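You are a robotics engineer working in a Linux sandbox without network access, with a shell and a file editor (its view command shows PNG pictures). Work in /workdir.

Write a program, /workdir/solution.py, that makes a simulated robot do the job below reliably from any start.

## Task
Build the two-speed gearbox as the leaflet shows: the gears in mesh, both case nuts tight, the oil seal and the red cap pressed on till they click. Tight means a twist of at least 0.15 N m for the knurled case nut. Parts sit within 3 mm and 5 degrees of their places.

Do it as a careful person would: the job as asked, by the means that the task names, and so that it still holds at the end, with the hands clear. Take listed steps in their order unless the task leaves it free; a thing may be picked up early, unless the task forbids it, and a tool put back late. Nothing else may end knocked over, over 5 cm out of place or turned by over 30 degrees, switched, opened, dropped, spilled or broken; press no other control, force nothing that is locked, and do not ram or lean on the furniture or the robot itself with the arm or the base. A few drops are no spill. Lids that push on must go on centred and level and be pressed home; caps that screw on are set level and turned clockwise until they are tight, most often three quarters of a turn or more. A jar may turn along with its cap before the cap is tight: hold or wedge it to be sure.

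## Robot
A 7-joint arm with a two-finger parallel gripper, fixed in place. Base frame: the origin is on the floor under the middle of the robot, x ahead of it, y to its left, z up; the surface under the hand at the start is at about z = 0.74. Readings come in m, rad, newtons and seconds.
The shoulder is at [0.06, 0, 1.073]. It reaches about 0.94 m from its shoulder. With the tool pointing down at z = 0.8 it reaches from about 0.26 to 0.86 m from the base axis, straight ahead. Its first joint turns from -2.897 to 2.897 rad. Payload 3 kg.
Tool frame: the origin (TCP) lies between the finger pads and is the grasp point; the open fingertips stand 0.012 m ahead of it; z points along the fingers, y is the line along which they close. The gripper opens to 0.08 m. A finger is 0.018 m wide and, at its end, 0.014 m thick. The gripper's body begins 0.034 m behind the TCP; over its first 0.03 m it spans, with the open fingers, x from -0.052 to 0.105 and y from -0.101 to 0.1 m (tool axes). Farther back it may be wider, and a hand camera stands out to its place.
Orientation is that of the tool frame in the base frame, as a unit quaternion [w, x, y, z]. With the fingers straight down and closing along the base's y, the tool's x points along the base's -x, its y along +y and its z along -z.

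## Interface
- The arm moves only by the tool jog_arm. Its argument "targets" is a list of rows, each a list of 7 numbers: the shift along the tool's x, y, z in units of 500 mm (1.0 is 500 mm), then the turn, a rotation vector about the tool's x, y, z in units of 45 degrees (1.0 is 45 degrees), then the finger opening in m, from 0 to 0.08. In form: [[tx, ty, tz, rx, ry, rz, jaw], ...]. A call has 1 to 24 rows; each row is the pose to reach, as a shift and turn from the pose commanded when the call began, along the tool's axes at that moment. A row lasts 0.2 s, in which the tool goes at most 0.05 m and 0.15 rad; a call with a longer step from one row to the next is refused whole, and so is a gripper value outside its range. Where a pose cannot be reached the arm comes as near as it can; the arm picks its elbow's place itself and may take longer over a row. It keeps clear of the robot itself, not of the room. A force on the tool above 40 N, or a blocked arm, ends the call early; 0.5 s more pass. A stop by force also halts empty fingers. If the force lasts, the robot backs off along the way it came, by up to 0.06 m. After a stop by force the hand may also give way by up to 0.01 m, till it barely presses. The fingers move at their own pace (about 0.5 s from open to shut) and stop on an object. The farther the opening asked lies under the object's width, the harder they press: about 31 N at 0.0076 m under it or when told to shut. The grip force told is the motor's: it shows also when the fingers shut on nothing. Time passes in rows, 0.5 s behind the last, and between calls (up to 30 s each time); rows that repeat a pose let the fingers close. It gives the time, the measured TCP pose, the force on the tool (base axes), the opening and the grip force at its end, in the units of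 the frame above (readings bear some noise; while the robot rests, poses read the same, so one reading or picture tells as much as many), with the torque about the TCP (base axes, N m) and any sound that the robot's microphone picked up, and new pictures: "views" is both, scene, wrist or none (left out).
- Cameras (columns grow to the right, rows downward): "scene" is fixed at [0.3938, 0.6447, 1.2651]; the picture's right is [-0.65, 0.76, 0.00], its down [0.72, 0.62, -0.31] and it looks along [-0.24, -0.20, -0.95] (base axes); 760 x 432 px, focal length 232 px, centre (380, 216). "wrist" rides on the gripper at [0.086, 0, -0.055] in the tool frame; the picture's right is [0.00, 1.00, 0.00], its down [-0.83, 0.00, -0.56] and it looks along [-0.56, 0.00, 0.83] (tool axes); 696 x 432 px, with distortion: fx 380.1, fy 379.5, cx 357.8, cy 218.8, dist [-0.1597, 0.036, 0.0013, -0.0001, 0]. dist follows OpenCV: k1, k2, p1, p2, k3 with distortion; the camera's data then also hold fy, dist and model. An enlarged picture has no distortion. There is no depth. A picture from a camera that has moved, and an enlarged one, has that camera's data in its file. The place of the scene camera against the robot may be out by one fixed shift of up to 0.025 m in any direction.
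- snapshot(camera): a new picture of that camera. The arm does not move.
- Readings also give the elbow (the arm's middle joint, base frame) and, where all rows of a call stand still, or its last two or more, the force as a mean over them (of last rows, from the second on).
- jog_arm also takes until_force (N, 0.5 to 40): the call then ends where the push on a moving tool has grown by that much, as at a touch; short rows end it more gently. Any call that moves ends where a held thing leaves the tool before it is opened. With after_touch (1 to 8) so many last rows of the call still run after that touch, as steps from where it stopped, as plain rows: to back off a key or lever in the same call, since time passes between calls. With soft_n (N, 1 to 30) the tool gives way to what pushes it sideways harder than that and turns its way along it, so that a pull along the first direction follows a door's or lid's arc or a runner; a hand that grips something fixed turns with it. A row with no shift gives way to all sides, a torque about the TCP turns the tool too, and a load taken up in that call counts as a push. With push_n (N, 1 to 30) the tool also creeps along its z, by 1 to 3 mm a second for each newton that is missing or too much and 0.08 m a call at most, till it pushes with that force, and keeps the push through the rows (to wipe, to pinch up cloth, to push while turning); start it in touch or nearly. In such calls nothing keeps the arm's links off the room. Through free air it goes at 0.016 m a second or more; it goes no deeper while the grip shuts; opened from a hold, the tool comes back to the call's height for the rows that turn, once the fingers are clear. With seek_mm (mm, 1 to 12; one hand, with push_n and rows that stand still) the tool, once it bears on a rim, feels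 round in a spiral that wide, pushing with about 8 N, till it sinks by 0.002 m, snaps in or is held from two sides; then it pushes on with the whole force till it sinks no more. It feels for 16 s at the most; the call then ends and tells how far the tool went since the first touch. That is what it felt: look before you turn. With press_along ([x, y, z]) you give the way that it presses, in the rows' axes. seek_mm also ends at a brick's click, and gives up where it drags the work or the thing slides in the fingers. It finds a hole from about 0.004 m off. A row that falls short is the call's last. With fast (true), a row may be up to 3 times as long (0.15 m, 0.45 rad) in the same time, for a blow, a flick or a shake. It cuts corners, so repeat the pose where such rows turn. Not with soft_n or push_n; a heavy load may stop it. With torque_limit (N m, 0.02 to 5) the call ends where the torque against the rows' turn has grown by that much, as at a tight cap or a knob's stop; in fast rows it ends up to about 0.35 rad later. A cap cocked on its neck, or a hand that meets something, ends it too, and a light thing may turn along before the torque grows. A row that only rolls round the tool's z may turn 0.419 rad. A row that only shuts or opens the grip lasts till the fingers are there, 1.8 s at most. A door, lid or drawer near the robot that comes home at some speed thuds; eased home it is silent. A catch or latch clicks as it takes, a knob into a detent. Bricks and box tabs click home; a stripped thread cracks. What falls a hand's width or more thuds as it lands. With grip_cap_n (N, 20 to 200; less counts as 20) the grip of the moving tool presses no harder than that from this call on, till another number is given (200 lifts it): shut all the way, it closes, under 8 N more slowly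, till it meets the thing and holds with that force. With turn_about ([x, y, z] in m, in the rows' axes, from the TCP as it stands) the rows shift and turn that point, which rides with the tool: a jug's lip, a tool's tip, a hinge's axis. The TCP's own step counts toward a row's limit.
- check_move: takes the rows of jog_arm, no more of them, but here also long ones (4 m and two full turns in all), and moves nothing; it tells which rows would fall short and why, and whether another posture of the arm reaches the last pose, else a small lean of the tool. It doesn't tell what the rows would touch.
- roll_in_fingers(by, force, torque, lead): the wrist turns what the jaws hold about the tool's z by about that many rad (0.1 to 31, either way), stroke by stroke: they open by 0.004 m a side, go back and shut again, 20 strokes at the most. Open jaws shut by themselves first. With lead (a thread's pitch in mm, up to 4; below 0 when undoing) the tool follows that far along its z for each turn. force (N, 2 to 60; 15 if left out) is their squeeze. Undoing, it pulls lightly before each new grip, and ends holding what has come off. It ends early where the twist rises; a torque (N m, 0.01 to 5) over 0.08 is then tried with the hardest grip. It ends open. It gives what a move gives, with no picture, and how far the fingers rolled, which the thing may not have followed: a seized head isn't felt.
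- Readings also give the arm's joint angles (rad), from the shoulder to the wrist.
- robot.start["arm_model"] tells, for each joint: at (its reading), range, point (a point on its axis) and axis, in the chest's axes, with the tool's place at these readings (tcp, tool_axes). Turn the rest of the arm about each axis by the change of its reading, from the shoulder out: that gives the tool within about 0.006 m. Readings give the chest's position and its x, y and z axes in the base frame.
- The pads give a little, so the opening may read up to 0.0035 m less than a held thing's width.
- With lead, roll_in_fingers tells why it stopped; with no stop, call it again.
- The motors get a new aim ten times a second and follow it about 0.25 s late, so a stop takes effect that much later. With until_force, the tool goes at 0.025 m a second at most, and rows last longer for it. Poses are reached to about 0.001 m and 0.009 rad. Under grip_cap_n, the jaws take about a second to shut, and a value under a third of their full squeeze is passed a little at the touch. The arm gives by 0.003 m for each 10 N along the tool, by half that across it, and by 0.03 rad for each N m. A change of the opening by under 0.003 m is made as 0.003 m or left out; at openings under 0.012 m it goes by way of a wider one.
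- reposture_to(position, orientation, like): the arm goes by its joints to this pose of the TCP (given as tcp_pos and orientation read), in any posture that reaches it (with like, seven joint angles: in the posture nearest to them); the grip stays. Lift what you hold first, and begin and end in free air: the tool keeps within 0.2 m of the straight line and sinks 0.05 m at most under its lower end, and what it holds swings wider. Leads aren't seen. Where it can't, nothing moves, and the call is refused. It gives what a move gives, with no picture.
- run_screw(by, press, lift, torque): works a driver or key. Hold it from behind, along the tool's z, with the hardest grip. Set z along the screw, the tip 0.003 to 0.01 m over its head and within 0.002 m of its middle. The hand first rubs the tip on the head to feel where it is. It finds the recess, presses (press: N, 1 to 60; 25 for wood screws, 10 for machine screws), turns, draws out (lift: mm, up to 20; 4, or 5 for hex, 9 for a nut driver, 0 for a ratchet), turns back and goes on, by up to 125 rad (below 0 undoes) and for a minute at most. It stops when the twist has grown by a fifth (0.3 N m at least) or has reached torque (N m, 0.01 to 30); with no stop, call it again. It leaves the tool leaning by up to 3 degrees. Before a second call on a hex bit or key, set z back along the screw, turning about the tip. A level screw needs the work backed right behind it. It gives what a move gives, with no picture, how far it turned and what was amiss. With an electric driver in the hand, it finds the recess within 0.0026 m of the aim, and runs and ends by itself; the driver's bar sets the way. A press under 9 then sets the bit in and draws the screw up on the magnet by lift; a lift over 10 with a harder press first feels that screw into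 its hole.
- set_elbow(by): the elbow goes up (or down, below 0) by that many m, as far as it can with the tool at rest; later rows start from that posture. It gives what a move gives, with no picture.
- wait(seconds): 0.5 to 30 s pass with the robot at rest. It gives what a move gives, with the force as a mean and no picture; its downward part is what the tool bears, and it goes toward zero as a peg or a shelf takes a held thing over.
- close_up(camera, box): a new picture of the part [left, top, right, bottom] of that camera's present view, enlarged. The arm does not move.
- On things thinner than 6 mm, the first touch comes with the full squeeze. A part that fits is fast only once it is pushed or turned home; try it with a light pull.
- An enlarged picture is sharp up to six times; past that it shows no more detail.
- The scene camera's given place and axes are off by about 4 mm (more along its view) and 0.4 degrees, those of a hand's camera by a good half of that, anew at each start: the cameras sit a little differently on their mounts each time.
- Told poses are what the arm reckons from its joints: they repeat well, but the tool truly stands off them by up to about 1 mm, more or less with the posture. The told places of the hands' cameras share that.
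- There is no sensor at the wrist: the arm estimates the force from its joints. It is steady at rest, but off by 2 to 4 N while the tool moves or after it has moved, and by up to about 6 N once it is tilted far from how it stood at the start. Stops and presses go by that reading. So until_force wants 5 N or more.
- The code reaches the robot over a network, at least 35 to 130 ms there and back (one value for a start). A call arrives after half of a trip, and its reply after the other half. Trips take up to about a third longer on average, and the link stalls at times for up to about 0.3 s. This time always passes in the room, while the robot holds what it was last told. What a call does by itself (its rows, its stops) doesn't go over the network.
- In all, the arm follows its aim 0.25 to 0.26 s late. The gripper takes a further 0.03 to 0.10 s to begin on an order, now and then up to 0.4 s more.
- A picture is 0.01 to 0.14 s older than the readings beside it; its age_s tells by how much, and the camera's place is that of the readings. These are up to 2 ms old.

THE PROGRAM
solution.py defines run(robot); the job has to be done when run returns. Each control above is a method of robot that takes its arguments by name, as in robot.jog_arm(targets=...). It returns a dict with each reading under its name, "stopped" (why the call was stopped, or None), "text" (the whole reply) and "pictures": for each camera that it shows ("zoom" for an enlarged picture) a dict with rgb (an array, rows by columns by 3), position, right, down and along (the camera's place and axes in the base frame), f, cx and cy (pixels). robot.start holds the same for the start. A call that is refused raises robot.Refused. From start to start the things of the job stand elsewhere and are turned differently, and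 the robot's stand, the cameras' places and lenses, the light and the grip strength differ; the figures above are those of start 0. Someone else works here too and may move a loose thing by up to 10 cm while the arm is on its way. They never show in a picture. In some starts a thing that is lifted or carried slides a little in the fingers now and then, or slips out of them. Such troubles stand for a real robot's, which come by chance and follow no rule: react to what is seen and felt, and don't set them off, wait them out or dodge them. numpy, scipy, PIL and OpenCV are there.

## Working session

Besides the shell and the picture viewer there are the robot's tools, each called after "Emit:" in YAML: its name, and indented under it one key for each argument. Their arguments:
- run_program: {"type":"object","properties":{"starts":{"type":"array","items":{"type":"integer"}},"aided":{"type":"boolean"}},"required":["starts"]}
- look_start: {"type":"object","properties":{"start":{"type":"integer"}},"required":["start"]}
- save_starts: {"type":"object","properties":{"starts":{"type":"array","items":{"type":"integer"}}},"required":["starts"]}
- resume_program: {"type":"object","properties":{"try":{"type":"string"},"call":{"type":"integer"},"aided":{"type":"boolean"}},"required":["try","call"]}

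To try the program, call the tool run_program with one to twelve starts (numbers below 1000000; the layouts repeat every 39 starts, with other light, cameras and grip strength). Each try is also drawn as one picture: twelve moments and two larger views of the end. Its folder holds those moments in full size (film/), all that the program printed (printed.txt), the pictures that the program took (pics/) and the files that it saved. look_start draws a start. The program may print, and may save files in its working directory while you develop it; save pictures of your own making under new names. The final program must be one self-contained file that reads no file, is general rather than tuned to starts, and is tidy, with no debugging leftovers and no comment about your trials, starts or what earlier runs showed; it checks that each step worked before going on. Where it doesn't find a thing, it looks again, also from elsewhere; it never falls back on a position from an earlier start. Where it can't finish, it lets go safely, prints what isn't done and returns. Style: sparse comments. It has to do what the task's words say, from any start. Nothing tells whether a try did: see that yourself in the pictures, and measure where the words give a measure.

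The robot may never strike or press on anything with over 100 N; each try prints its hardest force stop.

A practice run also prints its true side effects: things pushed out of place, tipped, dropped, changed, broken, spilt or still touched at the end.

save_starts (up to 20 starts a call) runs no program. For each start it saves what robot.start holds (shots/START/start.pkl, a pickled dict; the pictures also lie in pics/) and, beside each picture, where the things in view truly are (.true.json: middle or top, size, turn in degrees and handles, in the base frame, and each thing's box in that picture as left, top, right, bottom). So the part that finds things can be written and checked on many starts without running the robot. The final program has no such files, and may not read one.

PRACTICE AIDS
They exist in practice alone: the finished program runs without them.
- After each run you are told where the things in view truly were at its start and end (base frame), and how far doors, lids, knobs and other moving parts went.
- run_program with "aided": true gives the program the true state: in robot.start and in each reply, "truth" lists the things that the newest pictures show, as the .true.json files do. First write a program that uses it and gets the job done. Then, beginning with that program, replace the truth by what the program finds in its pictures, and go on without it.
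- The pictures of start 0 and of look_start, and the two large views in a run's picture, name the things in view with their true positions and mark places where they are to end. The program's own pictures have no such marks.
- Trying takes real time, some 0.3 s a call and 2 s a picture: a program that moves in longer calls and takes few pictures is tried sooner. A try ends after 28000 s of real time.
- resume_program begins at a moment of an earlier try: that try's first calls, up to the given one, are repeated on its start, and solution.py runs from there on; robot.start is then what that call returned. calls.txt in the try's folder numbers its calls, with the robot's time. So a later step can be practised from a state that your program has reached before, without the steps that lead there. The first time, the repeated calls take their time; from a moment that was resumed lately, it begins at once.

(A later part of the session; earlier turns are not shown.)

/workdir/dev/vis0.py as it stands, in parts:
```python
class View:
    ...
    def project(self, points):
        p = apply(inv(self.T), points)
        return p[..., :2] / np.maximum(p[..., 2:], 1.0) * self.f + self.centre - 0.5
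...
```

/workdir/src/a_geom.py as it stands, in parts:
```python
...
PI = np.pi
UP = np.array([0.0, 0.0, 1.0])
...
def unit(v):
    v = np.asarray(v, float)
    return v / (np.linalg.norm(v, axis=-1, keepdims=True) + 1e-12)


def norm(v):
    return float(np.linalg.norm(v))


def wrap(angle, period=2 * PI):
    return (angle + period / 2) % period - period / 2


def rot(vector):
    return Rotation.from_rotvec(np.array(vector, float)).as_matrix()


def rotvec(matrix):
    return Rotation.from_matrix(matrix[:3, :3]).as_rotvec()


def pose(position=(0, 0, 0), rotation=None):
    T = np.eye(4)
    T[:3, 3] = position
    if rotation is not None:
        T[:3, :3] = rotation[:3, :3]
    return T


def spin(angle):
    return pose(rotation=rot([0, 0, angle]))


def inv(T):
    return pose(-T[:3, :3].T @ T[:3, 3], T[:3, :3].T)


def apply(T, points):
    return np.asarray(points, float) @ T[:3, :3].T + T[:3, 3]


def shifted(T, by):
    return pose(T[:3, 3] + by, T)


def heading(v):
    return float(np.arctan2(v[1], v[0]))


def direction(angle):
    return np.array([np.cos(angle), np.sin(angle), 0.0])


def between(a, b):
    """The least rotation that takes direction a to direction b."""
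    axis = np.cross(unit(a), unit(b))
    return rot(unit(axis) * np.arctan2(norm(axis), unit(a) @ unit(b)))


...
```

View /workdir/v/m1.png

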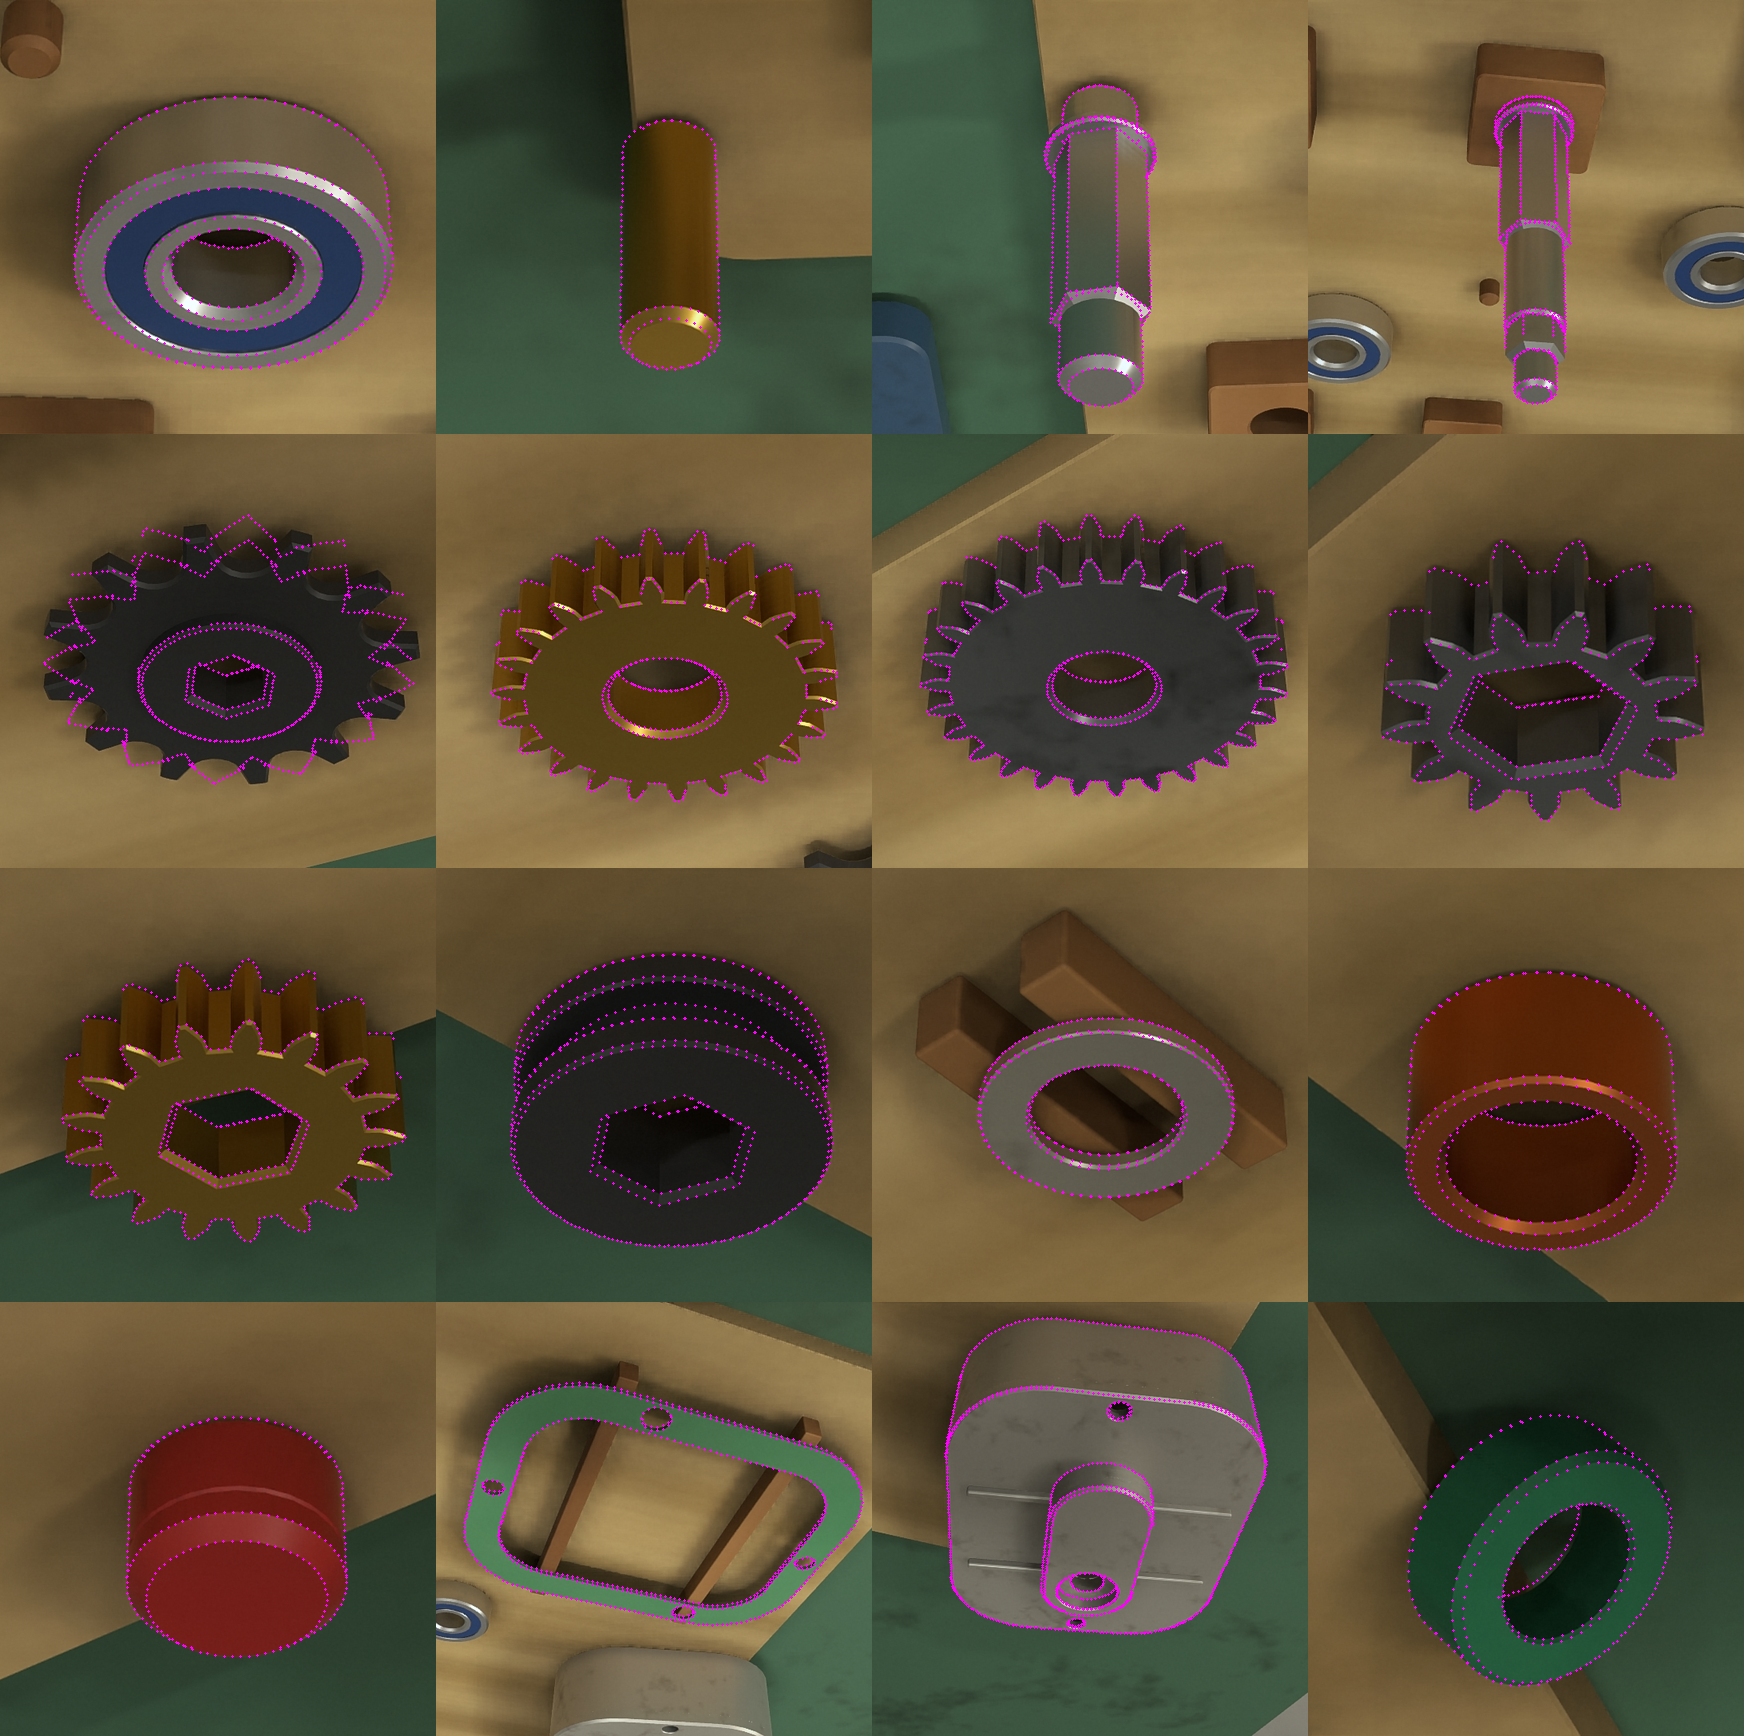

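```bash
cd /workdir
cat > src/c_arm.py <<'E'
# ---------------------------------------------------------------- the arm

SHOULDER = np.array([60.0, 0.0, 1073.0])
TIP = 12.0
CAMERA_TILT = np.arctan2(0.5627, 0.8267)
CAMERA = pose([85.8, 0, -55.0], np.c_[[0, 1, 0], [-np.cos(CAMERA_TILT), 0, -np.sin(CAMERA_TILT)],
                                      [-np.sin(CAMERA_TILT), 0, np.cos(CAMERA_TILT)]])
FLIP = pose(rotation=np.diag([1.0, -1.0, -1.0]))
ROLL_RANGE = (-3.45, 1.88)


def azimuth(point):
    return heading(np.asarray(point) - SHOULDER)


def hand(position, yaw, pitch=0.0):
    """Tool pose with the fingers down and the camera toward yaw; pitch lifts the camera's side."""
    return pose(position, (spin(yaw) @ FLIP)[:3, :3] @ rot([0, pitch, 0]))


def lean_and_yaw(T):
    lean = between(-UP, T[:3, 2])
    return rotvec(lean), heading(lean.T @ T[:3, 0])


def wrist_centre(T):
    flange = T[:3, 3] - 207 * T[:3, 2]
    return flange - 88 * unit(between(-UP, T[:3, 2]) @ direction(azimuth(flange)))


def wrist_roll(T):
    """About what the last joint reads at this tool pose."""
    middle = np.mean(ROLL_RANGE)
    return middle + wrap(azimuth(wrist_centre(T)) - lean_and_yaw(T)[1] + PI - middle)


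def reachable(T, stretch=706.0):
    return (290 < norm(wrist_centre(T) - SHOULDER) < stretch and ROLL_RANGE[0] < wrist_roll(T) < ROLL_RANGE[1])


def aimed_at(point, distance, yaw, slant):
    """Tool pose whose camera, on the side yaw and slant from the vertical, looks at point."""
    T = hand((0, 0, 0), yaw, CAMERA_TILT - slant)
    camera = T @ CAMERA
    return shifted(T, point - camera[:3, 2] * distance - camera[:3, 3])


class Arm:
    """Moves the tool to poses in the base frame, keeping track of the commanded pose."""

    def __init__(self, robot):
        self.robot, self.reply = robot, robot.start
        self.aim, self.jaw = self.tool, 80.0
        self.heard = ""

    @property
    def tool(self):
        w, x, y, z = self.reply["orientation"]
        return pose(1000 * np.array(self.reply["tcp_pos"]), Rotation.from_quat([x, y, z, w]).as_matrix())

    @property
    def width(self):
        return 1000 * self.reply["grip_width"]

    def rows(self, poses, jaws):
        steps = [inv(self.aim) @ T for T in poses]
        return [[*map(float, s[:3, 3] / 500), *map(float, rotvec(s) / (PI / 4)), float(np.clip(jaw / 1000, 0, 0.08))]
                for s, jaw in zip(steps, jaws)]

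    def note(self, reply):
        self.reply = reply
        self.heard += " ".join(line for line in reply["text"].splitlines() if "sound" in line or "heard" in line)

    def send(self, poses, pressing=False, **options):
        """One call through the poses; tells whether it ran to its end."""
        begin = self.aim
        self.note(self.robot.jog_arm(targets=self.rows(poses, [self.jaw] * len(poses)), **options))
        here = self.tool
        if "on the row's line" in self.reply["text"]:
            line = [begin] + list(poses)
            fine = [self.blend(a, b, f) for a, b in zip(line, line[1:]) for f in np.linspace(0, 1, 21)]
            self.aim = min(fine, key=lambda T: norm(T[:3, 3] - here[:3, 3]) + 30 * norm(rotvec(inv(T) @ here)))
        elif self.reply["stopped"] or "out of reach" in self.reply["text"] or "push_n" in options:
            self.aim = here
        else:
            self.aim = poses[-1]
            if not pressing:
                self.catch_up()
        return not self.reply["stopped"] and "out of reach" not in self.reply["text"]

    def catch_up(self):
        """A lag beyond the arm's own slack means that the commanded pose is misjudged."""
        here = self.tool
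        shift, turn = here[:3, 3] - self.aim[:3, 3], rotvec(here @ inv(self.aim))
        shift *= max(0.0, 1 - 1.0 / (norm(shift) + 1e-9))
        turn *= max(0.0, 1 - 0.010 / (norm(turn) + 1e-9))
        self.aim = pose(self.aim[:3, 3] + shift, rot(turn) @ self.aim[:3, :3])

    @staticmethod
    def blend(a, b, f):
        return pose(a[:3, 3] + f * (b[:3, 3] - a[:3, 3]), a[:3, :3] @ rot(f * rotvec(inv(a) @ b)))

    def path(self, a, b, step):
        """Poses from a to b that turn the wrist the way its joint allows."""
        (lean_a, yaw_a), (lean_b, yaw_b) = lean_and_yaw(a), lean_and_yaw(b)
        turn = wrap(azimuth(wrist_centre(b)) - azimuth(wrist_centre(a))) - wrist_roll(b) + wrist_roll(a)
        turn += wrap(yaw_b - yaw_a - turn)
        if abs(wrap(turn)) < 0.15 and norm(b[:3, 3] - a[:3, 3]) < 50:
            turn = wrap(turn)
        count = max(1, int(np.ceil(max(norm(b[:3, 3] - a[:3, 3]) / step,
                                       (np.hypot(turn, norm(lean_b - lean_a)) + 0.3 * abs(turn) * max(norm(lean_a), norm(lean_b))) / 0.14))))
        return [pose(a[:3, 3] + f * (b[:3, 3] - a[:3, 3]),
                     rot(lean_a + f * (lean_b - lean_a)) @ hand((0, 0, 0), yaw_a + f * turn)[:3, :3])
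                for f in np.arange(1, count + 1) / count]

    def move(self, *stations, step=48.0, rest=1, **options):
        """Goes through the stations in straight lines; tells whether it got to the last."""
        poses, last = [], self.aim
        for station in stations:
            poses += self.path(last, station, step)
            last = station
        poses += [last] * rest
        while poses:
            count = min(len(poses), 24)
            count = next((k for k in range(count) if norm(rotvec(inv(self.aim) @ poses[k])) > 2.9), count)
            if not self.send(poses[:count], **options):
                return False
            poses = poses[count:]
            if poses:
                poses = self.path(self.aim, poses[0], 49.0) + poses[1:]
        return True

    def grip(self, opening, **options):
        self.jaw = opening
        self.send([self.aim], pressing=True, **options)


E
cat > dev/scene_az.py <<'E'
import sys,pickle,json;sys.path.insert(0,'dev')
for f in('src/a_geom.py','src/b_shape.py','src/c_arm.py','dev/vis0.py'):exec(open(f).read())
for s in range(39):
    d=pickle.load(open(f'shots/{s}/start.pkl','rb'));v=View(d['pictures']['scene'])
    g=np.arange(-1100,1100,8.);X,Y=np.meshgrid(g,g);uv=v.project(np.dstack([X,Y,X*0+740])).astype('f')
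    im=np.log(cv2.remap(v.rgb,uv[...,0],uv[...,1],cv2.INTER_LINEAR)+8.)
    m=((im[...,1]-im[...,0]>.17)&(im[...,1]-im[...,2]>.08)).astype('u1')
    m=cv2.morphologyEx(m,cv2.MORPH_OPEN,np.ones((3,3)))
    pts=np.c_[X[m>0],Y[m>0]];c,sz,an=cv2.minAreaRect(pts.astype('f'))
    T=json.load(open(f'shots/{s}/pics/000_scene.true.json'))['things']
    case=np.array(T[0]['centre'])*1000
    print(s,np.round(c),np.round(sz),round(an),np.round(case[:2]-c),'maxr',round(max(norm(np.array(t['centre'][:2])*1000-SHOULDER[:2]) for t in T)),[ (t['name'],t['tilt']) for t in T if t['tilt']>3])
E
python3 dev/scene_az.py | sed "s/small //g; s/large /L/g; s/brass //g; s/['(]//g"
```

```text
0 [140. 662.] [ 675. 1175.] 89 [  9. -82.] maxr 793 []
1 [529. 427.] [ 647. 1197.] 46 [-82. -59.] maxr 823 [black selector ring, 29), gear, 26), gearbox cover, 6), chain sprocket, 25)]
2 [584. 308.] [ 662. 1160.] 45 [-13. -24.] maxr 812 [ball bearing, 36), pinion, 27), black selector ring, 21), Lgear, 21)]
3 [133. 614.] [ 661. 1096.] 89 [ 36. -20.] maxr 745 [ball bearing, 34)]
4 [649. 287.] [ 673. 1096.] 45 [-47. -37.] maxr 862 [Lgear, 17), bronze spacer, 28)]
5 [516. 374.] [ 382. 1188.] 41 [53. 31.] maxr 853 [gearbox cover, 6)]
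6 [ 620. -136.] [1128.  672.] 90 [-54. -29.] maxr 754 [ball bearing, 30)]
7 [596. -72.] [1144.  656.] 90 [-118.  -34.] maxr 743 [ball bearing, 37), Lgear, 16), gear, 23)]
8 [ 628. -252.] [ 656. 1152.] 0 [-73.  -1.] maxr 877 [pinion, 23)]
9 [232. 652.] [ 656. 1160.] 90 [-21. -18.] maxr 844 [ball bearing, 26), ball bearing, 24), knurled case nut, 90)]
10 [604. 304.] [ 673. 1182.] 45 [-83. -80.] maxr 832 [ball bearing, 26)]
11 [558. 406.] [ 673. 1177.] 45 [-9. -3.] maxr 833 [Lgear, 16), pinion, 25), knurled case nut, 51)]
12 [252. 636.] [1168.  672.] 0 [ 12. -10.] maxr 858 [pinion, 39)]
13 [550. 374.] [ 662. 1143.] 45 [ -8. -46.] maxr 797 [Lgear, 17)]
14 [648. 364.] [ 662. 1160.] 45 [-25. -21.] maxr 871 [ball bearing, 21), Lgear, 17), chain sprocket, 21)]
15 [ 612. -308.] [1168.  672.] 90 [-55.   7.] maxr 868 [bronze spacer, 37)]
16 [ 588. -212.] [ 656. 1152.] 0 [-33.   9.] maxr 830 [ball bearing, 30), gear, 26)]
17 [574. 370.] [ 679. 1182.] 45 [-38. -50.] maxr 728 [short lay shaft, 94), Lgear, 14), pinion, 26), bronze spacer, 90)]
18 [ 588. -196.] [1152.  656.] 90 [-99. -17.] maxr 775 [Lgear, 15), dowel, 90), chain sprocket, 24)]
19 [168. 621.] [ 667. 1007.] 89 [ 76. -36.] maxr 785 [ball bearing, 24)]
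20 [610. 449.] [ 673. 1148.] 44 [-39. -23.] maxr 861 [pinion, 36), Lgear, 19)]
21 [ 620. -124.] [1136.  656.] 90 [-118.  -29.] maxr 729 [ball bearing, 31), gearbox cover, 8)]
22 [ 610. -189.] [1175.  666.] 89 [-25. -16.] maxr 845 [ball bearing, 22), pinion, 34), gearbox cover, 6)]
23 [592. 404.] [ 673. 1171.] 45 [-21. -49.] maxr 809 [chain sprocket, 23)]
24 [488. 508.] [ 662. 1114.] 45 [-39.   9.] maxr 859 [black selector ring, 26), Lgear, 16), gearbox cover, 6)]
25 [ 67. 102.] [2053. 1266.] 32 [539. 352.] maxr 830 []
26 [626. 354.] [ 673. 1063.] 45 [-91. -43.] maxr 771 [pinion, 39), black selector ring, 30)]
27 [-9. 66.] [1931. 1068.] 32 [562. 258.] maxr 809 [ball bearing, 31)]
28 [ 608. -300.] [ 664. 1136.] 0 [-70. -18.] maxr 851 [ball bearing, 28), short lay shaft, 94)]
29 [264. 636.] [ 672. 1160.] 90 [-21. -49.] maxr 854 [gearbox cover, 5), chain sprocket, 21)]
30 [ 588. -104.] [1160.  656.] 90 [-17.  12.] maxr 670 []
31 [ 604. -280.] [1160.  672.] 90 [-13. -13.] maxr 774 []
32 [ 704. -136.] [ 664. 1176.] 0 [-96. -21.] maxr 828 []
33 [608. 344.] [ 634. 1143.] 45 [  6. -19.] maxr 825 []
34 [ 588. -216.] [ 672. 1176.] 0 [-39.   0.] maxr 832 [ball bearing, 36), Lgear, 12), bronze spacer, 34), gearbox cover, 8)]
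35 [160. 644.] [ 656. 1064.] 90 [ 45. -63.] maxr 833 [bronze spacer, 28), gearbox cover, 7)]
36 [ 596. -112.] [1176.  672.] 90 [-41.   9.] maxr 679 [black selector ring, 32), gearbox cover, 6)]
37 [592. 276.] [ 537. 1194.] 45 [41. 59.] maxr 834 [ball bearing, 32)]
38 [589. 374.] [ 669. 1168.] 45 [-28. -23.] maxr 793 [ball bearing, 24), Lgear, 16), bronze spacer, 29)]
```

```bash
cd /workdir; cat > src/d_view.py <<'E'
# ---------------------------------------------------------------- seeing

class View:
    """An undistorted picture. mount corrects the told place of the camera on the hand."""
    mount = np.eye(4)

    def __init__(self, picture, tool=None, opening=80.0):
        self.rgb, self.opening = picture["rgb"], opening
        self.f, self.centre = float(picture["f"]), np.array([picture["cx"], picture["cy"]]) - 0.5
        axes = Rotation.from_matrix(np.c_[picture["right"], picture["down"], picture["along"]]).as_matrix()
        self.tool = None if tool is None else pose(tool[:3, 3], axes @ CAMERA[:3, :3].T)
        self.told = pose(1000 * np.asarray(picture["position"]), axes) if tool is None else self.tool @ CAMERA
        self.size = np.array(self.rgb.shape[1::-1])
        self.log = np.log(self.rgb.astype(np.float32) + 14)
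        self.tensors = {}

    @property
    def camera(self):
        return self.told if self.tool is None else self.told @ View.mount

    @property
    def eye(self):
        return self.camera[:3, 3]

    def project(self, points):
        p = apply(inv(self.camera), points)
        return p[..., :2] / np.maximum(p[..., 2:], 1.0) * self.f + self.centre

    def onto(self, pixels, height):
        """Where the rays through the pixels meet a level plane."""
        pixels = np.asarray(pixels, float)
        rays = np.concatenate([(pixels - self.centre) / self.f, np.ones_like(pixels[..., :1])], -1) @ self.camera[:3, :3].T
        return self.eye + rays * (height - self.eye[2]) / np.minimum(rays[..., 2:], -0.05)

    def scale(self, point):
        """Pixels to a millimetre."""
        return self.f / max(20.0, apply(inv(self.camera), point)[2])

    def shows(self, points, margin=3):
        """Which points are in the picture and not behind a finger."""
        pixels = self.project(points)
        shown = ((pixels > margin) & (pixels < self.size - 1 - margin)).all(-1)
        if self.tool is None:
            return shown
        eye = apply(inv(self.tool), self.eye)
        rays = apply(inv(self.tool), points) - eye
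        rays[np.abs(rays) < 1e-6] = 1e-6
        for side in (1, -1):
            for near, far, back, front in ((0.3, 15.5, -9.0, TIP + 0.5), (9.0, 40.0, -45.0, -4.0)):
                a = (np.array([-10, side * (self.opening / 2 + near), back]) - eye) / rays
                b = (np.array([10, side * (self.opening / 2 + far), front]) - eye) / rays
                enter, leave = np.minimum(a, b).max(-1), np.maximum(a, b).min(-1)
                shown &= (enter > leave) | (enter > 1)
        return shown

    def sample(self, image, pixels):
        pixels = np.asarray(pixels, np.float32)
        flat = pixels.reshape(-1, 1, 2) if pixels.ndim < 3 else pixels
        values = cv2.remap(image, flat[..., 0], flat[..., 1], cv2.INTER_LINEAR, borderMode=cv2.BORDER_REPLICATE)
        return values.reshape(pixels.shape[:-1] + image.shape[2:])

    def tensor(self, blur):
        if blur not in self.tensors:
            smooth = cv2.GaussianBlur(self.log, (0, 0), blur)
            gx, gy = (cv2.Sobel(smooth, -1, *order) * (blur / 8) for order in ((1, 0), (0, 1)))
            self.tensors[blur] = np.dstack([(gx * gx).sum(2), (gx * gy).sum(2), (gy * gy).sum(2)])
        return self.tensors[blur]

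    def normals(self, points, tangents):
        along = unit(self.project(points + 0.1 * tangents) - self.project(points))
        return np.c_[-along[:, 1], along[:, 0]]

    def match(self, points, tangents, reach):
        """For each model edge point: its normal, the way to the likeliest edge along it, and that edge's strength."""
        n = self.normals(points, tangents)
        blur = 0.9 if reach < 6 else 1.4 if reach < 14 else 2.5
        step = 0.6 * blur
        ways = np.arange(-int(reach / step) - 1, int(reach / step) + 2) * step
        J = self.sample(self.tensor(blur), self.project(points)[:, None] + n[:, None] * ways[:, None])
        across = J[..., 0] * n[:, :1] ** 2 + 2 * J[..., 1] * n[:, :1] * n[:, 1:] + J[..., 2] * n[:, 1:] ** 2
        edge = np.sqrt(np.maximum(3 * across - 2 * (J[..., 0] + J[..., 2]), 0))
        a, b, c = edge[:, :-2], edge[:, 1:-1], edge[:, 2:]
        strength = b * b / (b * b + 0.025 ** 2) * ((b >= a) & (b > c))
        best = np.arange(len(n)), np.argmax(strength * np.exp(-2 * (ways[1:-1] / reach) ** 2), 1)
        finer = np.clip(0.5 * (a - c)[best] / np.minimum((a - 2 * b + c)[best], -1e-9), -0.5, 0.5)
        return n, ways[1:-1][best[1]] + step * finer, strength[best]


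E
cat > dev/collect1.py <<'E'
import pickle,json
def run(robot):
    arm=Arm(robot);log=[]
    key=str(list(robot.start['tcp_pos'])[:2]);rect=min(RECTS,key=lambda r:norm(np.array(r[0])-robot.start['tcp_pos'][:2]))
    _,case,cen,ax,half=rect;case=np.array(case);cen=np.array(cen);ax=np.array(ax)
    def snap(name,box):
        r=robot.close_up(camera='wrist',box=box)
        log.append(dict(name=name,pic=r['pictures']['zoom'],tool=arm.tool,keys=list(r.keys()),joints=arm.reply['joint angles'],pred=wrist_roll(arm.tool)))
    def view(point,dist,slant):
        now=wrist_roll(arm.aim)
        opts=[(abs(s-slant)*3+abs(wrist_roll(T)-now)*.3,k,T) for k,(y,s) in enumerate(itertools.product(np.arange(0,2*PI,PI/12),np.arange(0,.9,.1))) for T in [aimed_at(point,dist,y,s)] if reachable(T,690)]
        return min(opts)[2]
    v=View(robot.start['pictures']['scene'])
    g=np.arange(-1100,1100,8.);X,Y=np.meshgrid(g,g);uv=v.project(np.dstack([X,Y,X*0+740])).astype('f')
    im=np.log(cv2.remap(v.rgb,uv[...,0],uv[...,1],cv2.INTER_LINEAR)+8.)
    m=((im[...,1]-im[...,0]>.17)&(im[...,1]-im[...,2]>.08))
    az=azimuth([np.median(X[m]),np.median(Y[m]),0])
    for d in(.35,-.35):
        p=SHOULDER+direction(az+d)*450;p[2]=1200
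        arm.move(hand(p,az+d+PI,.22));snap('over',[0,0,696,432])
    c=np.r_[case[:2],785]
    for y,s,d in((0,.25,260),(-1.3,.7,230),(1.4,.7,300),(3,.5,240)):
        T=aimed_at(c,d,azimuth(c)+PI+y,s)
        if not reachable(T): T=view(c,d,s)
        arm.move(T);h=int(380*85/d);w=int(h*696/432);snap('case',[358-w,219-h,358+w,219+h])
    ay=np.array([-ax[1],ax[0]])
    for j,yy in enumerate((-.62,0,.62)):
        for xx in (-.75,-.25,.25,.75)[::1 if j%2==0 else -1]:
            p=np.r_[cen+ax*xx*half[0]+ay*yy*half[1],745]
            arm.move(view(p,390,0));snap('tile',[358-185,210-115,358+185,210+115])
    print(log[0]['keys'],[(round(l['joints'][6],2),round(l['pred'],2)) for l in log])
    print(robot.check_move(targets=[[0,0,0.3,0,0,0,0.08],[1.5,0,0,0,0,0,0.08]]))
    pickle.dump(log,open('survey.pkl','wb'))
E
python3 - <<'E'
import json,pickle,numpy as np,cv2
R=[]
for s in range(39):
    T=json.load(open(f'shots/{s}/pics/000_scene.true.json'))['things'];d=pickle.load(open(f'shots/{s}/start.pkl','rb'))
    P=np.array([t['centre'][:2] for t in T])*1000
    g=[t for t in T if 'gasket' in t['name']][0];a=np.radians(g['yaw']);c=np.array(T[0]['centre'][:2])*1000
    u,sv,vt=np.linalg.svd(P-P.mean(0));an=np.round(np.arctan2(vt[0,1],vt[0,0])/(np.pi/4))*np.pi/4;ax=np.array([np.cos(an),np.sin(an)]);ay=np.array([-ax[1],ax[0]])
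    Q=np.c_[P@ax,P@ay];lo,hi=Q.min(0)-50,Q.max(0)+50;m=(lo+hi)/2
    R.append((d['tcp_pos'][:2],c.tolist(),(m[0]*ax+m[1]*ay).round().tolist(),ax.round(3).tolist(),((hi-lo)/2).round().tolist()))
open('dev/rects.py','w').write('RECTS='+repr(R)+'\n')
E
cat src/a_geom.py src/b_shape.py src/c_arm.py src/d_view.py dev/rects.py dev/collect1.py > solution.py
```

```text
(no output)
```

Emit:
run_program:
  starts: [0,1,2,9]

```text
start 0: the program ran to its end; ended at 49 s after 37 calls; force stops 0; side effects: none; picture: runs/009_start0/film.png
truly, at the start (base frame, m): gearbox case middle [0.149, 0.58, 0.787], turned -2.0 degrees; ball bearing middle [-0.022, 0.628, 0.754], turned 104.0 degrees; ball bearing middle [-0.124, 0.578, 0.754], turned -18.0 degrees; long main shaft middle [-0.067, 0.53, 0.791], turned 0.0 degrees; short lay shaft middle [0.029, 0.45, 0.777], turned -53.0 degrees; large gear middle [0.348, 0.425, 0.753], turned 56.0 degrees; small pinion middle [0.494, 0.41, 0.753], turned -97.0 degrees; black selector ring middle [0.559, 0.418, 0.755], turned 88.0 degrees; bronze spacer middle [0.559, 0.616, 0.755], turned -35.0 degrees; large brass gear middle [0.329, 0.554, 0.753], turned -17.0 degrees; small brass gear middle [0.411, 0.688, 0.753], turned 107.0 degrees; thrust washer middle [0.492, 0.531, 0.758], turned -2.0 degrees; brass dowel middle [0.035, 0.699, 0.76], turned -111.0 degrees; green case gasket middle [-0.184, 0.493, 0.758], turned 0.0 degrees; gearbox cover middle [-0.238, 0.644, 0.773], turned -77.0 degrees; chain sprocket middle [0.327, 0.634, 0.753], turned -2.0 degrees
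truly, at the end (base frame, m): gearbox case middle [0.149, 0.58, 0.787], turned -2.0 degrees; large gear middle [0.348, 0.425, 0.753], turned 56.0 degrees; small pinion middle [0.494, 0.41, 0.753], turned -97.0 degrees; black selector ring middle [0.559, 0.418, 0.755], turned 88.0 degrees; bronze spacer middle [0.559, 0.616, 0.755], turned -35.0 degrees; large brass gear middle [0.329, 0.554, 0.753], turned -17.0 degrees; small brass gear middle [0.411, 0.688, 0.753], turned 107.0 degrees; thrust washer middle [0.492, 0.531, 0.758], turned -2.0 degrees; chain sprocket middle [0.327, 0.634, 0.753], turned -2.0 degrees; green oil seal middle [0.27, 0.625, 0.749], turned 147.0 degrees; red shaft cap middle [0.486, 0.677, 0.755], turned -51.0 degrees; gear board middle [0.423, 0.539, 0.748], turned -2.0 degrees; gearbox leaflet middle [0.161, 0.879, 0.873], turned -1.0 degrees
['stopped', 'text', '0.83 times; it has an f, cx and cy of its own', 'pictures'] [(-0.02, np.float64(-0.0)), (0.04, np.float64(-0.0)), (-0.04, np.float64(-0.0)), (1.44, np.float64(1.43)), (-1.7, np.float64(-1.61)), (-2.93, np.float64(-3.01)), (-1.58, np.float64(-2.46)), (-1.05, np.float64(-1.71)), (-1.03, np.float64(-1.71)), (-1.02, np.float64(-1.58)), (-1.07, np.float64(-1.49)), (-0.88, np.float64(-1.41)), (-0.93, np.float64(-1.53)), (-0.9, np.float64(-1.43)), (-1.11, np.float64(-1.54)), (-1.08, np.float64(-1.58)), (-1.17, np.float64(-1.66)), (-1.51, np.float64(-1.97))]
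{'stopped': None, 'text': 'would fall short: row 2 (row 2: the arm is stretched; short by 0.67 m and 0.0 rad; no clear posture reaches the last pose from here)', 'would fall short': 'row 2 (row 2: the arm is stretched; short by 0.67 m and 0.0 rad; no clear posture reaches the last pose from here)', 'pictures': {}}

start 1: the program ran to its end; ended at 43 s after 37 calls; force stops 0; side effects: none; picture: runs/009_start1/film.png
truly, at the start (base frame, m): gearbox case middle [0.447, 0.368, 0.787], turned -113.0 degrees; ball bearing middle [0.263, 0.48, 0.754], turned 171.0 degrees; ball bearing middle [0.277, 0.404, 0.754], turned -148.0 degrees; long main shaft middle [0.289, 0.546, 0.791], turned -41.0 degrees; short lay shaft middle [0.387, 0.704, 0.777], turned -83.0 degrees; large gear middle [0.52, 0.152, 0.753], turned -43.0 degrees; small pinion middle [0.653, 0.045, 0.753], turned -117.0 degrees; black selector ring middle [0.699, 0.362, 0.753], turned -98.0 degrees; bronze spacer middle [0.545, 0.1, 0.755], turned 141.0 degrees; large brass gear middle [0.624, 0.329, 0.753], turned -163.0 degrees; small brass gear middle [0.815, 0.14, 0.752], turned 4.0 degrees; thrust washer middle [0.7, 0.141, 0.758], turned -43.0 degrees; green case gasket middle [0.176, 0.595, 0.758], turned -41.0 degrees; gearbox cover middle [0.29, 0.79, 0.771], turned -78.0 degrees; chain sprocket middle [0.828, 0.235, 0.753], turned 136.0 degrees; knurled case nut middle [0.442, 0.57, 0.755], turned 138.0 degrees
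truly, at the end (base frame, m): gearbox case middle [0.447, 0.368, 0.787], turned -113.0 degrees; ball bearing middle [0.263, 0.48, 0.754], turned 171.0 degrees; ball bearing middle [0.277, 0.404, 0.754], turned -148.0 degrees; long main shaft middle [0.289, 0.546, 0.791], turned -41.0 degrees; short lay shaft middle [0.387, 0.704, 0.777], turned -83.0 degrees; large gear middle [0.52, 0.152, 0.753], turned -43.0 degrees; small pinion middle [0.653, 0.045, 0.753], turned -117.0 degrees; black selector ring middle [0.699, 0.362, 0.753], turned -98.0 degrees; bronze spacer middle [0.545, 0.1, 0.755], turned 141.0 degrees; large brass gear middle [0.624, 0.329, 0.753], turned -163.0 degrees; small brass gear middle [0.815, 0.14, 0.752], turned 4.0 degrees; thrust washer middle [0.7, 0.141, 0.758], turned -43.0 degrees; green case gasket middle [0.176, 0.595, 0.758], turned -41.0 degrees; gearbox cover middle [0.29, 0.79, 0.771], turned -78.0 degrees; chain sprocket middle [0.828, 0.235, 0.753], turned 136.0 degrees; knurled case nut middle [0.442, 0.57, 0.755], turned 138.0 degrees
['stopped', 'text', '0.83 times; it has an f, cx and cy of its own', 'pictures'] [(-0.02, np.float64(-0.0)), (0.03, np.float64(-0.0)), (-0.01, np.float64(-0.01)), (1.54, np.float64(1.44)), (-1.72, np.float64(-1.64)), (-2.96, np.float64(-3.0)), (-3.13, np.float64(-2.99)), (-2.27, np.float64(-2.12)), (-2.14, np.float64(-2.12)), (-1.7, np.float64(-2.03)), (-1.34, np.float64(-1.94)), (-1.24, np.float64(-1.81)), (-1.33, np.float64(-1.95)), (-1.27, np.float64(-1.87)), (-1.48, np.float64(-2.0)), (-1.43, np.float64(-2.03)), (-1.5, np.float64(-2.11)), (-1.64, np.float64(-2.16))]
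{'stopped': None, 'text': 'would fall short: row 2 (row 2: the arm is stretched; short by 0.65 m and 0.0 rad; no clear posture reaches the last pose from here)', 'would fall short': 'row 2 (row 2: the arm is stretched; short by 0.65 m and 0.0 rad; no clear posture reaches the last pose from here)', 'pictures': {}}

start 2: the program ran to its end; ended at 41 s after 37 calls; force stops 0; side effects: none; picture: runs/009_start2/film.png
truly, at the start (base frame, m): gearbox case middle [0.571, 0.284, 0.787], turned -45.0 degrees; ball bearing middle [0.3, 0.389, 0.754], turned -47.0 degrees; ball bearing middle [0.481, 0.411, 0.753], turned 166.0 degrees; long main shaft middle [0.351, 0.437, 0.791], turned -47.0 degrees; short lay shaft middle [0.245, 0.367, 0.768], turned -103.0 degrees; large gear middle [0.764, 0.14, 0.753], turned -41.0 degrees; small pinion middle [0.737, 0.281, 0.75], turned -5.0 degrees; black selector ring middle [0.828, -0.061, 0.751], turned -31.0 degrees; bronze spacer middle [0.712, 0.173, 0.755], turned -177.0 degrees; large brass gear middle [0.856, 0.16, 0.753], turned -56.0 degrees; small brass gear middle [0.871, -0.001, 0.753], turned -45.0 degrees; thrust washer middle [0.776, 0.016, 0.758], turned -45.0 degrees; brass dowel middle [0.482, 0.35, 0.751], turned -142.0 degrees; brass dowel middle [0.416, 0.442, 0.76], turned 19.0 degrees; green case gasket middle [0.244, 0.497, 0.758], turned -47.0 degrees; gearbox cover middle [0.347, 0.576, 0.773], turned -41.0 degrees
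truly, at the end (base frame, m): gearbox case middle [0.571, 0.284, 0.787], turned -45.0 degrees; ball bearing middle [0.3, 0.389, 0.754], turned -47.0 degrees; ball bearing middle [0.481, 0.411, 0.753], turned 166.0 degrees; long main shaft middle [0.351, 0.437, 0.791], turned -47.0 degrees; short lay shaft middle [0.245, 0.367, 0.768], turned -103.0 degrees; large gear middle [0.764, 0.14, 0.753], turned -41.0 degrees; small pinion middle [0.737, 0.281, 0.75], turned -5.0 degrees; black selector ring middle [0.828, -0.061, 0.751], turned -31.0 degrees; bronze spacer middle [0.712, 0.173, 0.755], turned -177.0 degrees; large brass gear middle [0.856, 0.16, 0.753], turned -56.0 degrees; small brass gear middle [0.871, -0.001, 0.753], turned -45.0 degrees; thrust washer middle [0.776, 0.016, 0.758], turned -45.0 degrees; brass dowel middle [0.482, 0.35, 0.751], turned -142.0 degrees; brass dowel middle [0.416, 0.442, 0.76], turned 19.0 degrees; green case gasket middle [0.244, 0.497, 0.758], turned -47.0 degrees; gearbox cover middle [0.347, 0.576, 0.773], turned -41.0 degrees
['stopped', 'text', '0.83 times; it has an f, cx and cy of its own', 'pictures'] [(-0.04, np.float64(0.0)), (0.02, np.float64(-0.0)), (0.02, np.float64(0.0)), (1.49, np.float64(1.43)), (-1.67, np.float64(-1.61)), (-2.87, np.float64(-3.01)), (-2.84, np.float64(-3.01)), (-2.74, np.float64(-3.02)), (-2.56, np.float64(-2.94)), (-2.35, np.float64(-2.84)), (-2.45, np.float64(-2.76)), (-2.21, np.float64(-2.62)), (-1.9, np.float64(-2.45)), (-2.02, np.float64(-2.5)), (-2.12, np.float64(-2.64)), (-2.1, np.float64(-2.57)), (-1.53, np.float64(-1.61)), (-1.61, np.float64(-1.63))]
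{'stopped': None, 'text': 'would fall short: row 2 (row 2: the arm is stretched; short by 0.156 m and 0.0 rad; no clear posture reaches the last pose from here)', 'would fall short': 'row 2 (row 2: the arm is stretched; short by 0.156 m and 0.0 rad; no clear posture reaches the last pose from here)', 'pictures': {}}

start 9: the program ran to its end; ended at 45 s after 37 calls; force stops 0; side effects: none; picture: runs/009_start9/film.png
truly, at the start (base frame, m): gearbox case middle [0.211, 0.634, 0.787], turned -8.0 degrees; ball bearing middle [0.004, 0.722, 0.751], turned -101.0 degrees; ball bearing middle [-0.071, 0.723, 0.751], turned 82.0 degrees; long main shaft middle [-0.017, 0.53, 0.791], turned 0.0 degrees; short lay shaft middle [0.043, 0.406, 0.768], turned 120.0 degrees; large gear middle [0.334, 0.437, 0.753], turned 95.0 degrees; small pinion middle [0.536, 0.432, 0.753], turned 177.0 degrees; black selector ring middle [0.415, 0.458, 0.755], turned -164.0 degrees; bronze spacer middle [0.602, 0.558, 0.755], turned -178.0 degrees; large brass gear middle [0.593, 0.654, 0.753], turned -170.0 degrees; small brass gear middle [0.498, 0.543, 0.753], turned 102.0 degrees; thrust washer middle [0.546, 0.561, 0.758], turned 1.0 degrees; green case gasket middle [-0.134, 0.493, 0.758], turned 0.0 degrees; gearbox cover middle [-0.172, 0.668, 0.773], turned 178.0 degrees; chain sprocket middle [0.397, 0.663, 0.753], turned 176.0 degrees; knurled case nut middle [0.101, 0.661, 0.751], turned -86.0 degrees
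truly, at the end (base frame, m): gearbox case middle [0.211, 0.634, 0.787], turned -8.0 degrees; ball bearing middle [0.004, 0.722, 0.751], turned -101.0 degrees; ball bearing middle [-0.071, 0.723, 0.751], turned 82.0 degrees; long main shaft middle [-0.017, 0.53, 0.791], turned 0.0 degrees; short lay shaft middle [0.043, 0.406, 0.768], turned 120.0 degrees; large gear middle [0.334, 0.437, 0.753], turned 95.0 degrees; small pinion middle [0.536, 0.432, 0.753], turned 177.0 degrees; bronze spacer middle [0.602, 0.558, 0.755], turned -178.0 degrees; large brass gear middle [0.593, 0.654, 0.753], turned -170.0 degrees; small brass gear middle [0.498, 0.543, 0.753], turned 102.0 degrees; thrust washer middle [0.546, 0.561, 0.758], turned 1.0 degrees; green case gasket middle [-0.134, 0.493, 0.758], turned 0.0 degrees; gearbox cover middle [-0.172, 0.668, 0.773], turned 178.0 degrees; chain sprocket middle [0.397, 0.663, 0.753], turned 176.0 degrees; knurled case nut middle [0.101, 0.661, 0.751], turned -86.0 degrees; knurled case nut middle [0.01, 0.613, 0.755], turned 52.0 degrees
['stopped', 'text', '0.83 times; it has an f, cx and cy of its own', 'pictures'] [(-0.07, np.float64(0.0)), (-0.01, np.float64(0.0)), (0.05, np.float64(-0.0)), (1.49, np.float64(1.42)), (-1.54, np.float64(-1.59)), (-2.75, np.float64(-3.01)), (-1.45, np.float64(-2.26)), (-1.15, np.float64(-1.86)), (-1.11, np.float64(-1.82)), (-1.26, np.float64(-1.93)), (-1.31, np.float64(-1.82)), (-1.13, np.float64(-1.76)), (-1.01, np.float64(-1.63)), (-0.96, np.float64(-1.52)), (-1.16, np.float64(-1.63)), (-1.16, np.float64(-1.67)), (-1.26, np.float64(-1.73)), (-1.81, np.float64(-2.32))]
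{'stopped': None, 'text': 'would fall short: row 2 (row 2: the arm is stretched; short by 0.751 m and 0.0 rad; no clear posture reaches the last pose from here)', 'would fall short': 'row 2 (row 2: the arm is stretched; short by 0.751 m and 0.0 rad; no clear posture reaches the last pose from here)', 'pictures': {}}
```

```bash
cd /workdir; ls runs
```

```text
003_start1
004_start0
005_start0
006_start0
007_start0
008_start0
009_start0
009_start1
009_start2
009_start9
```

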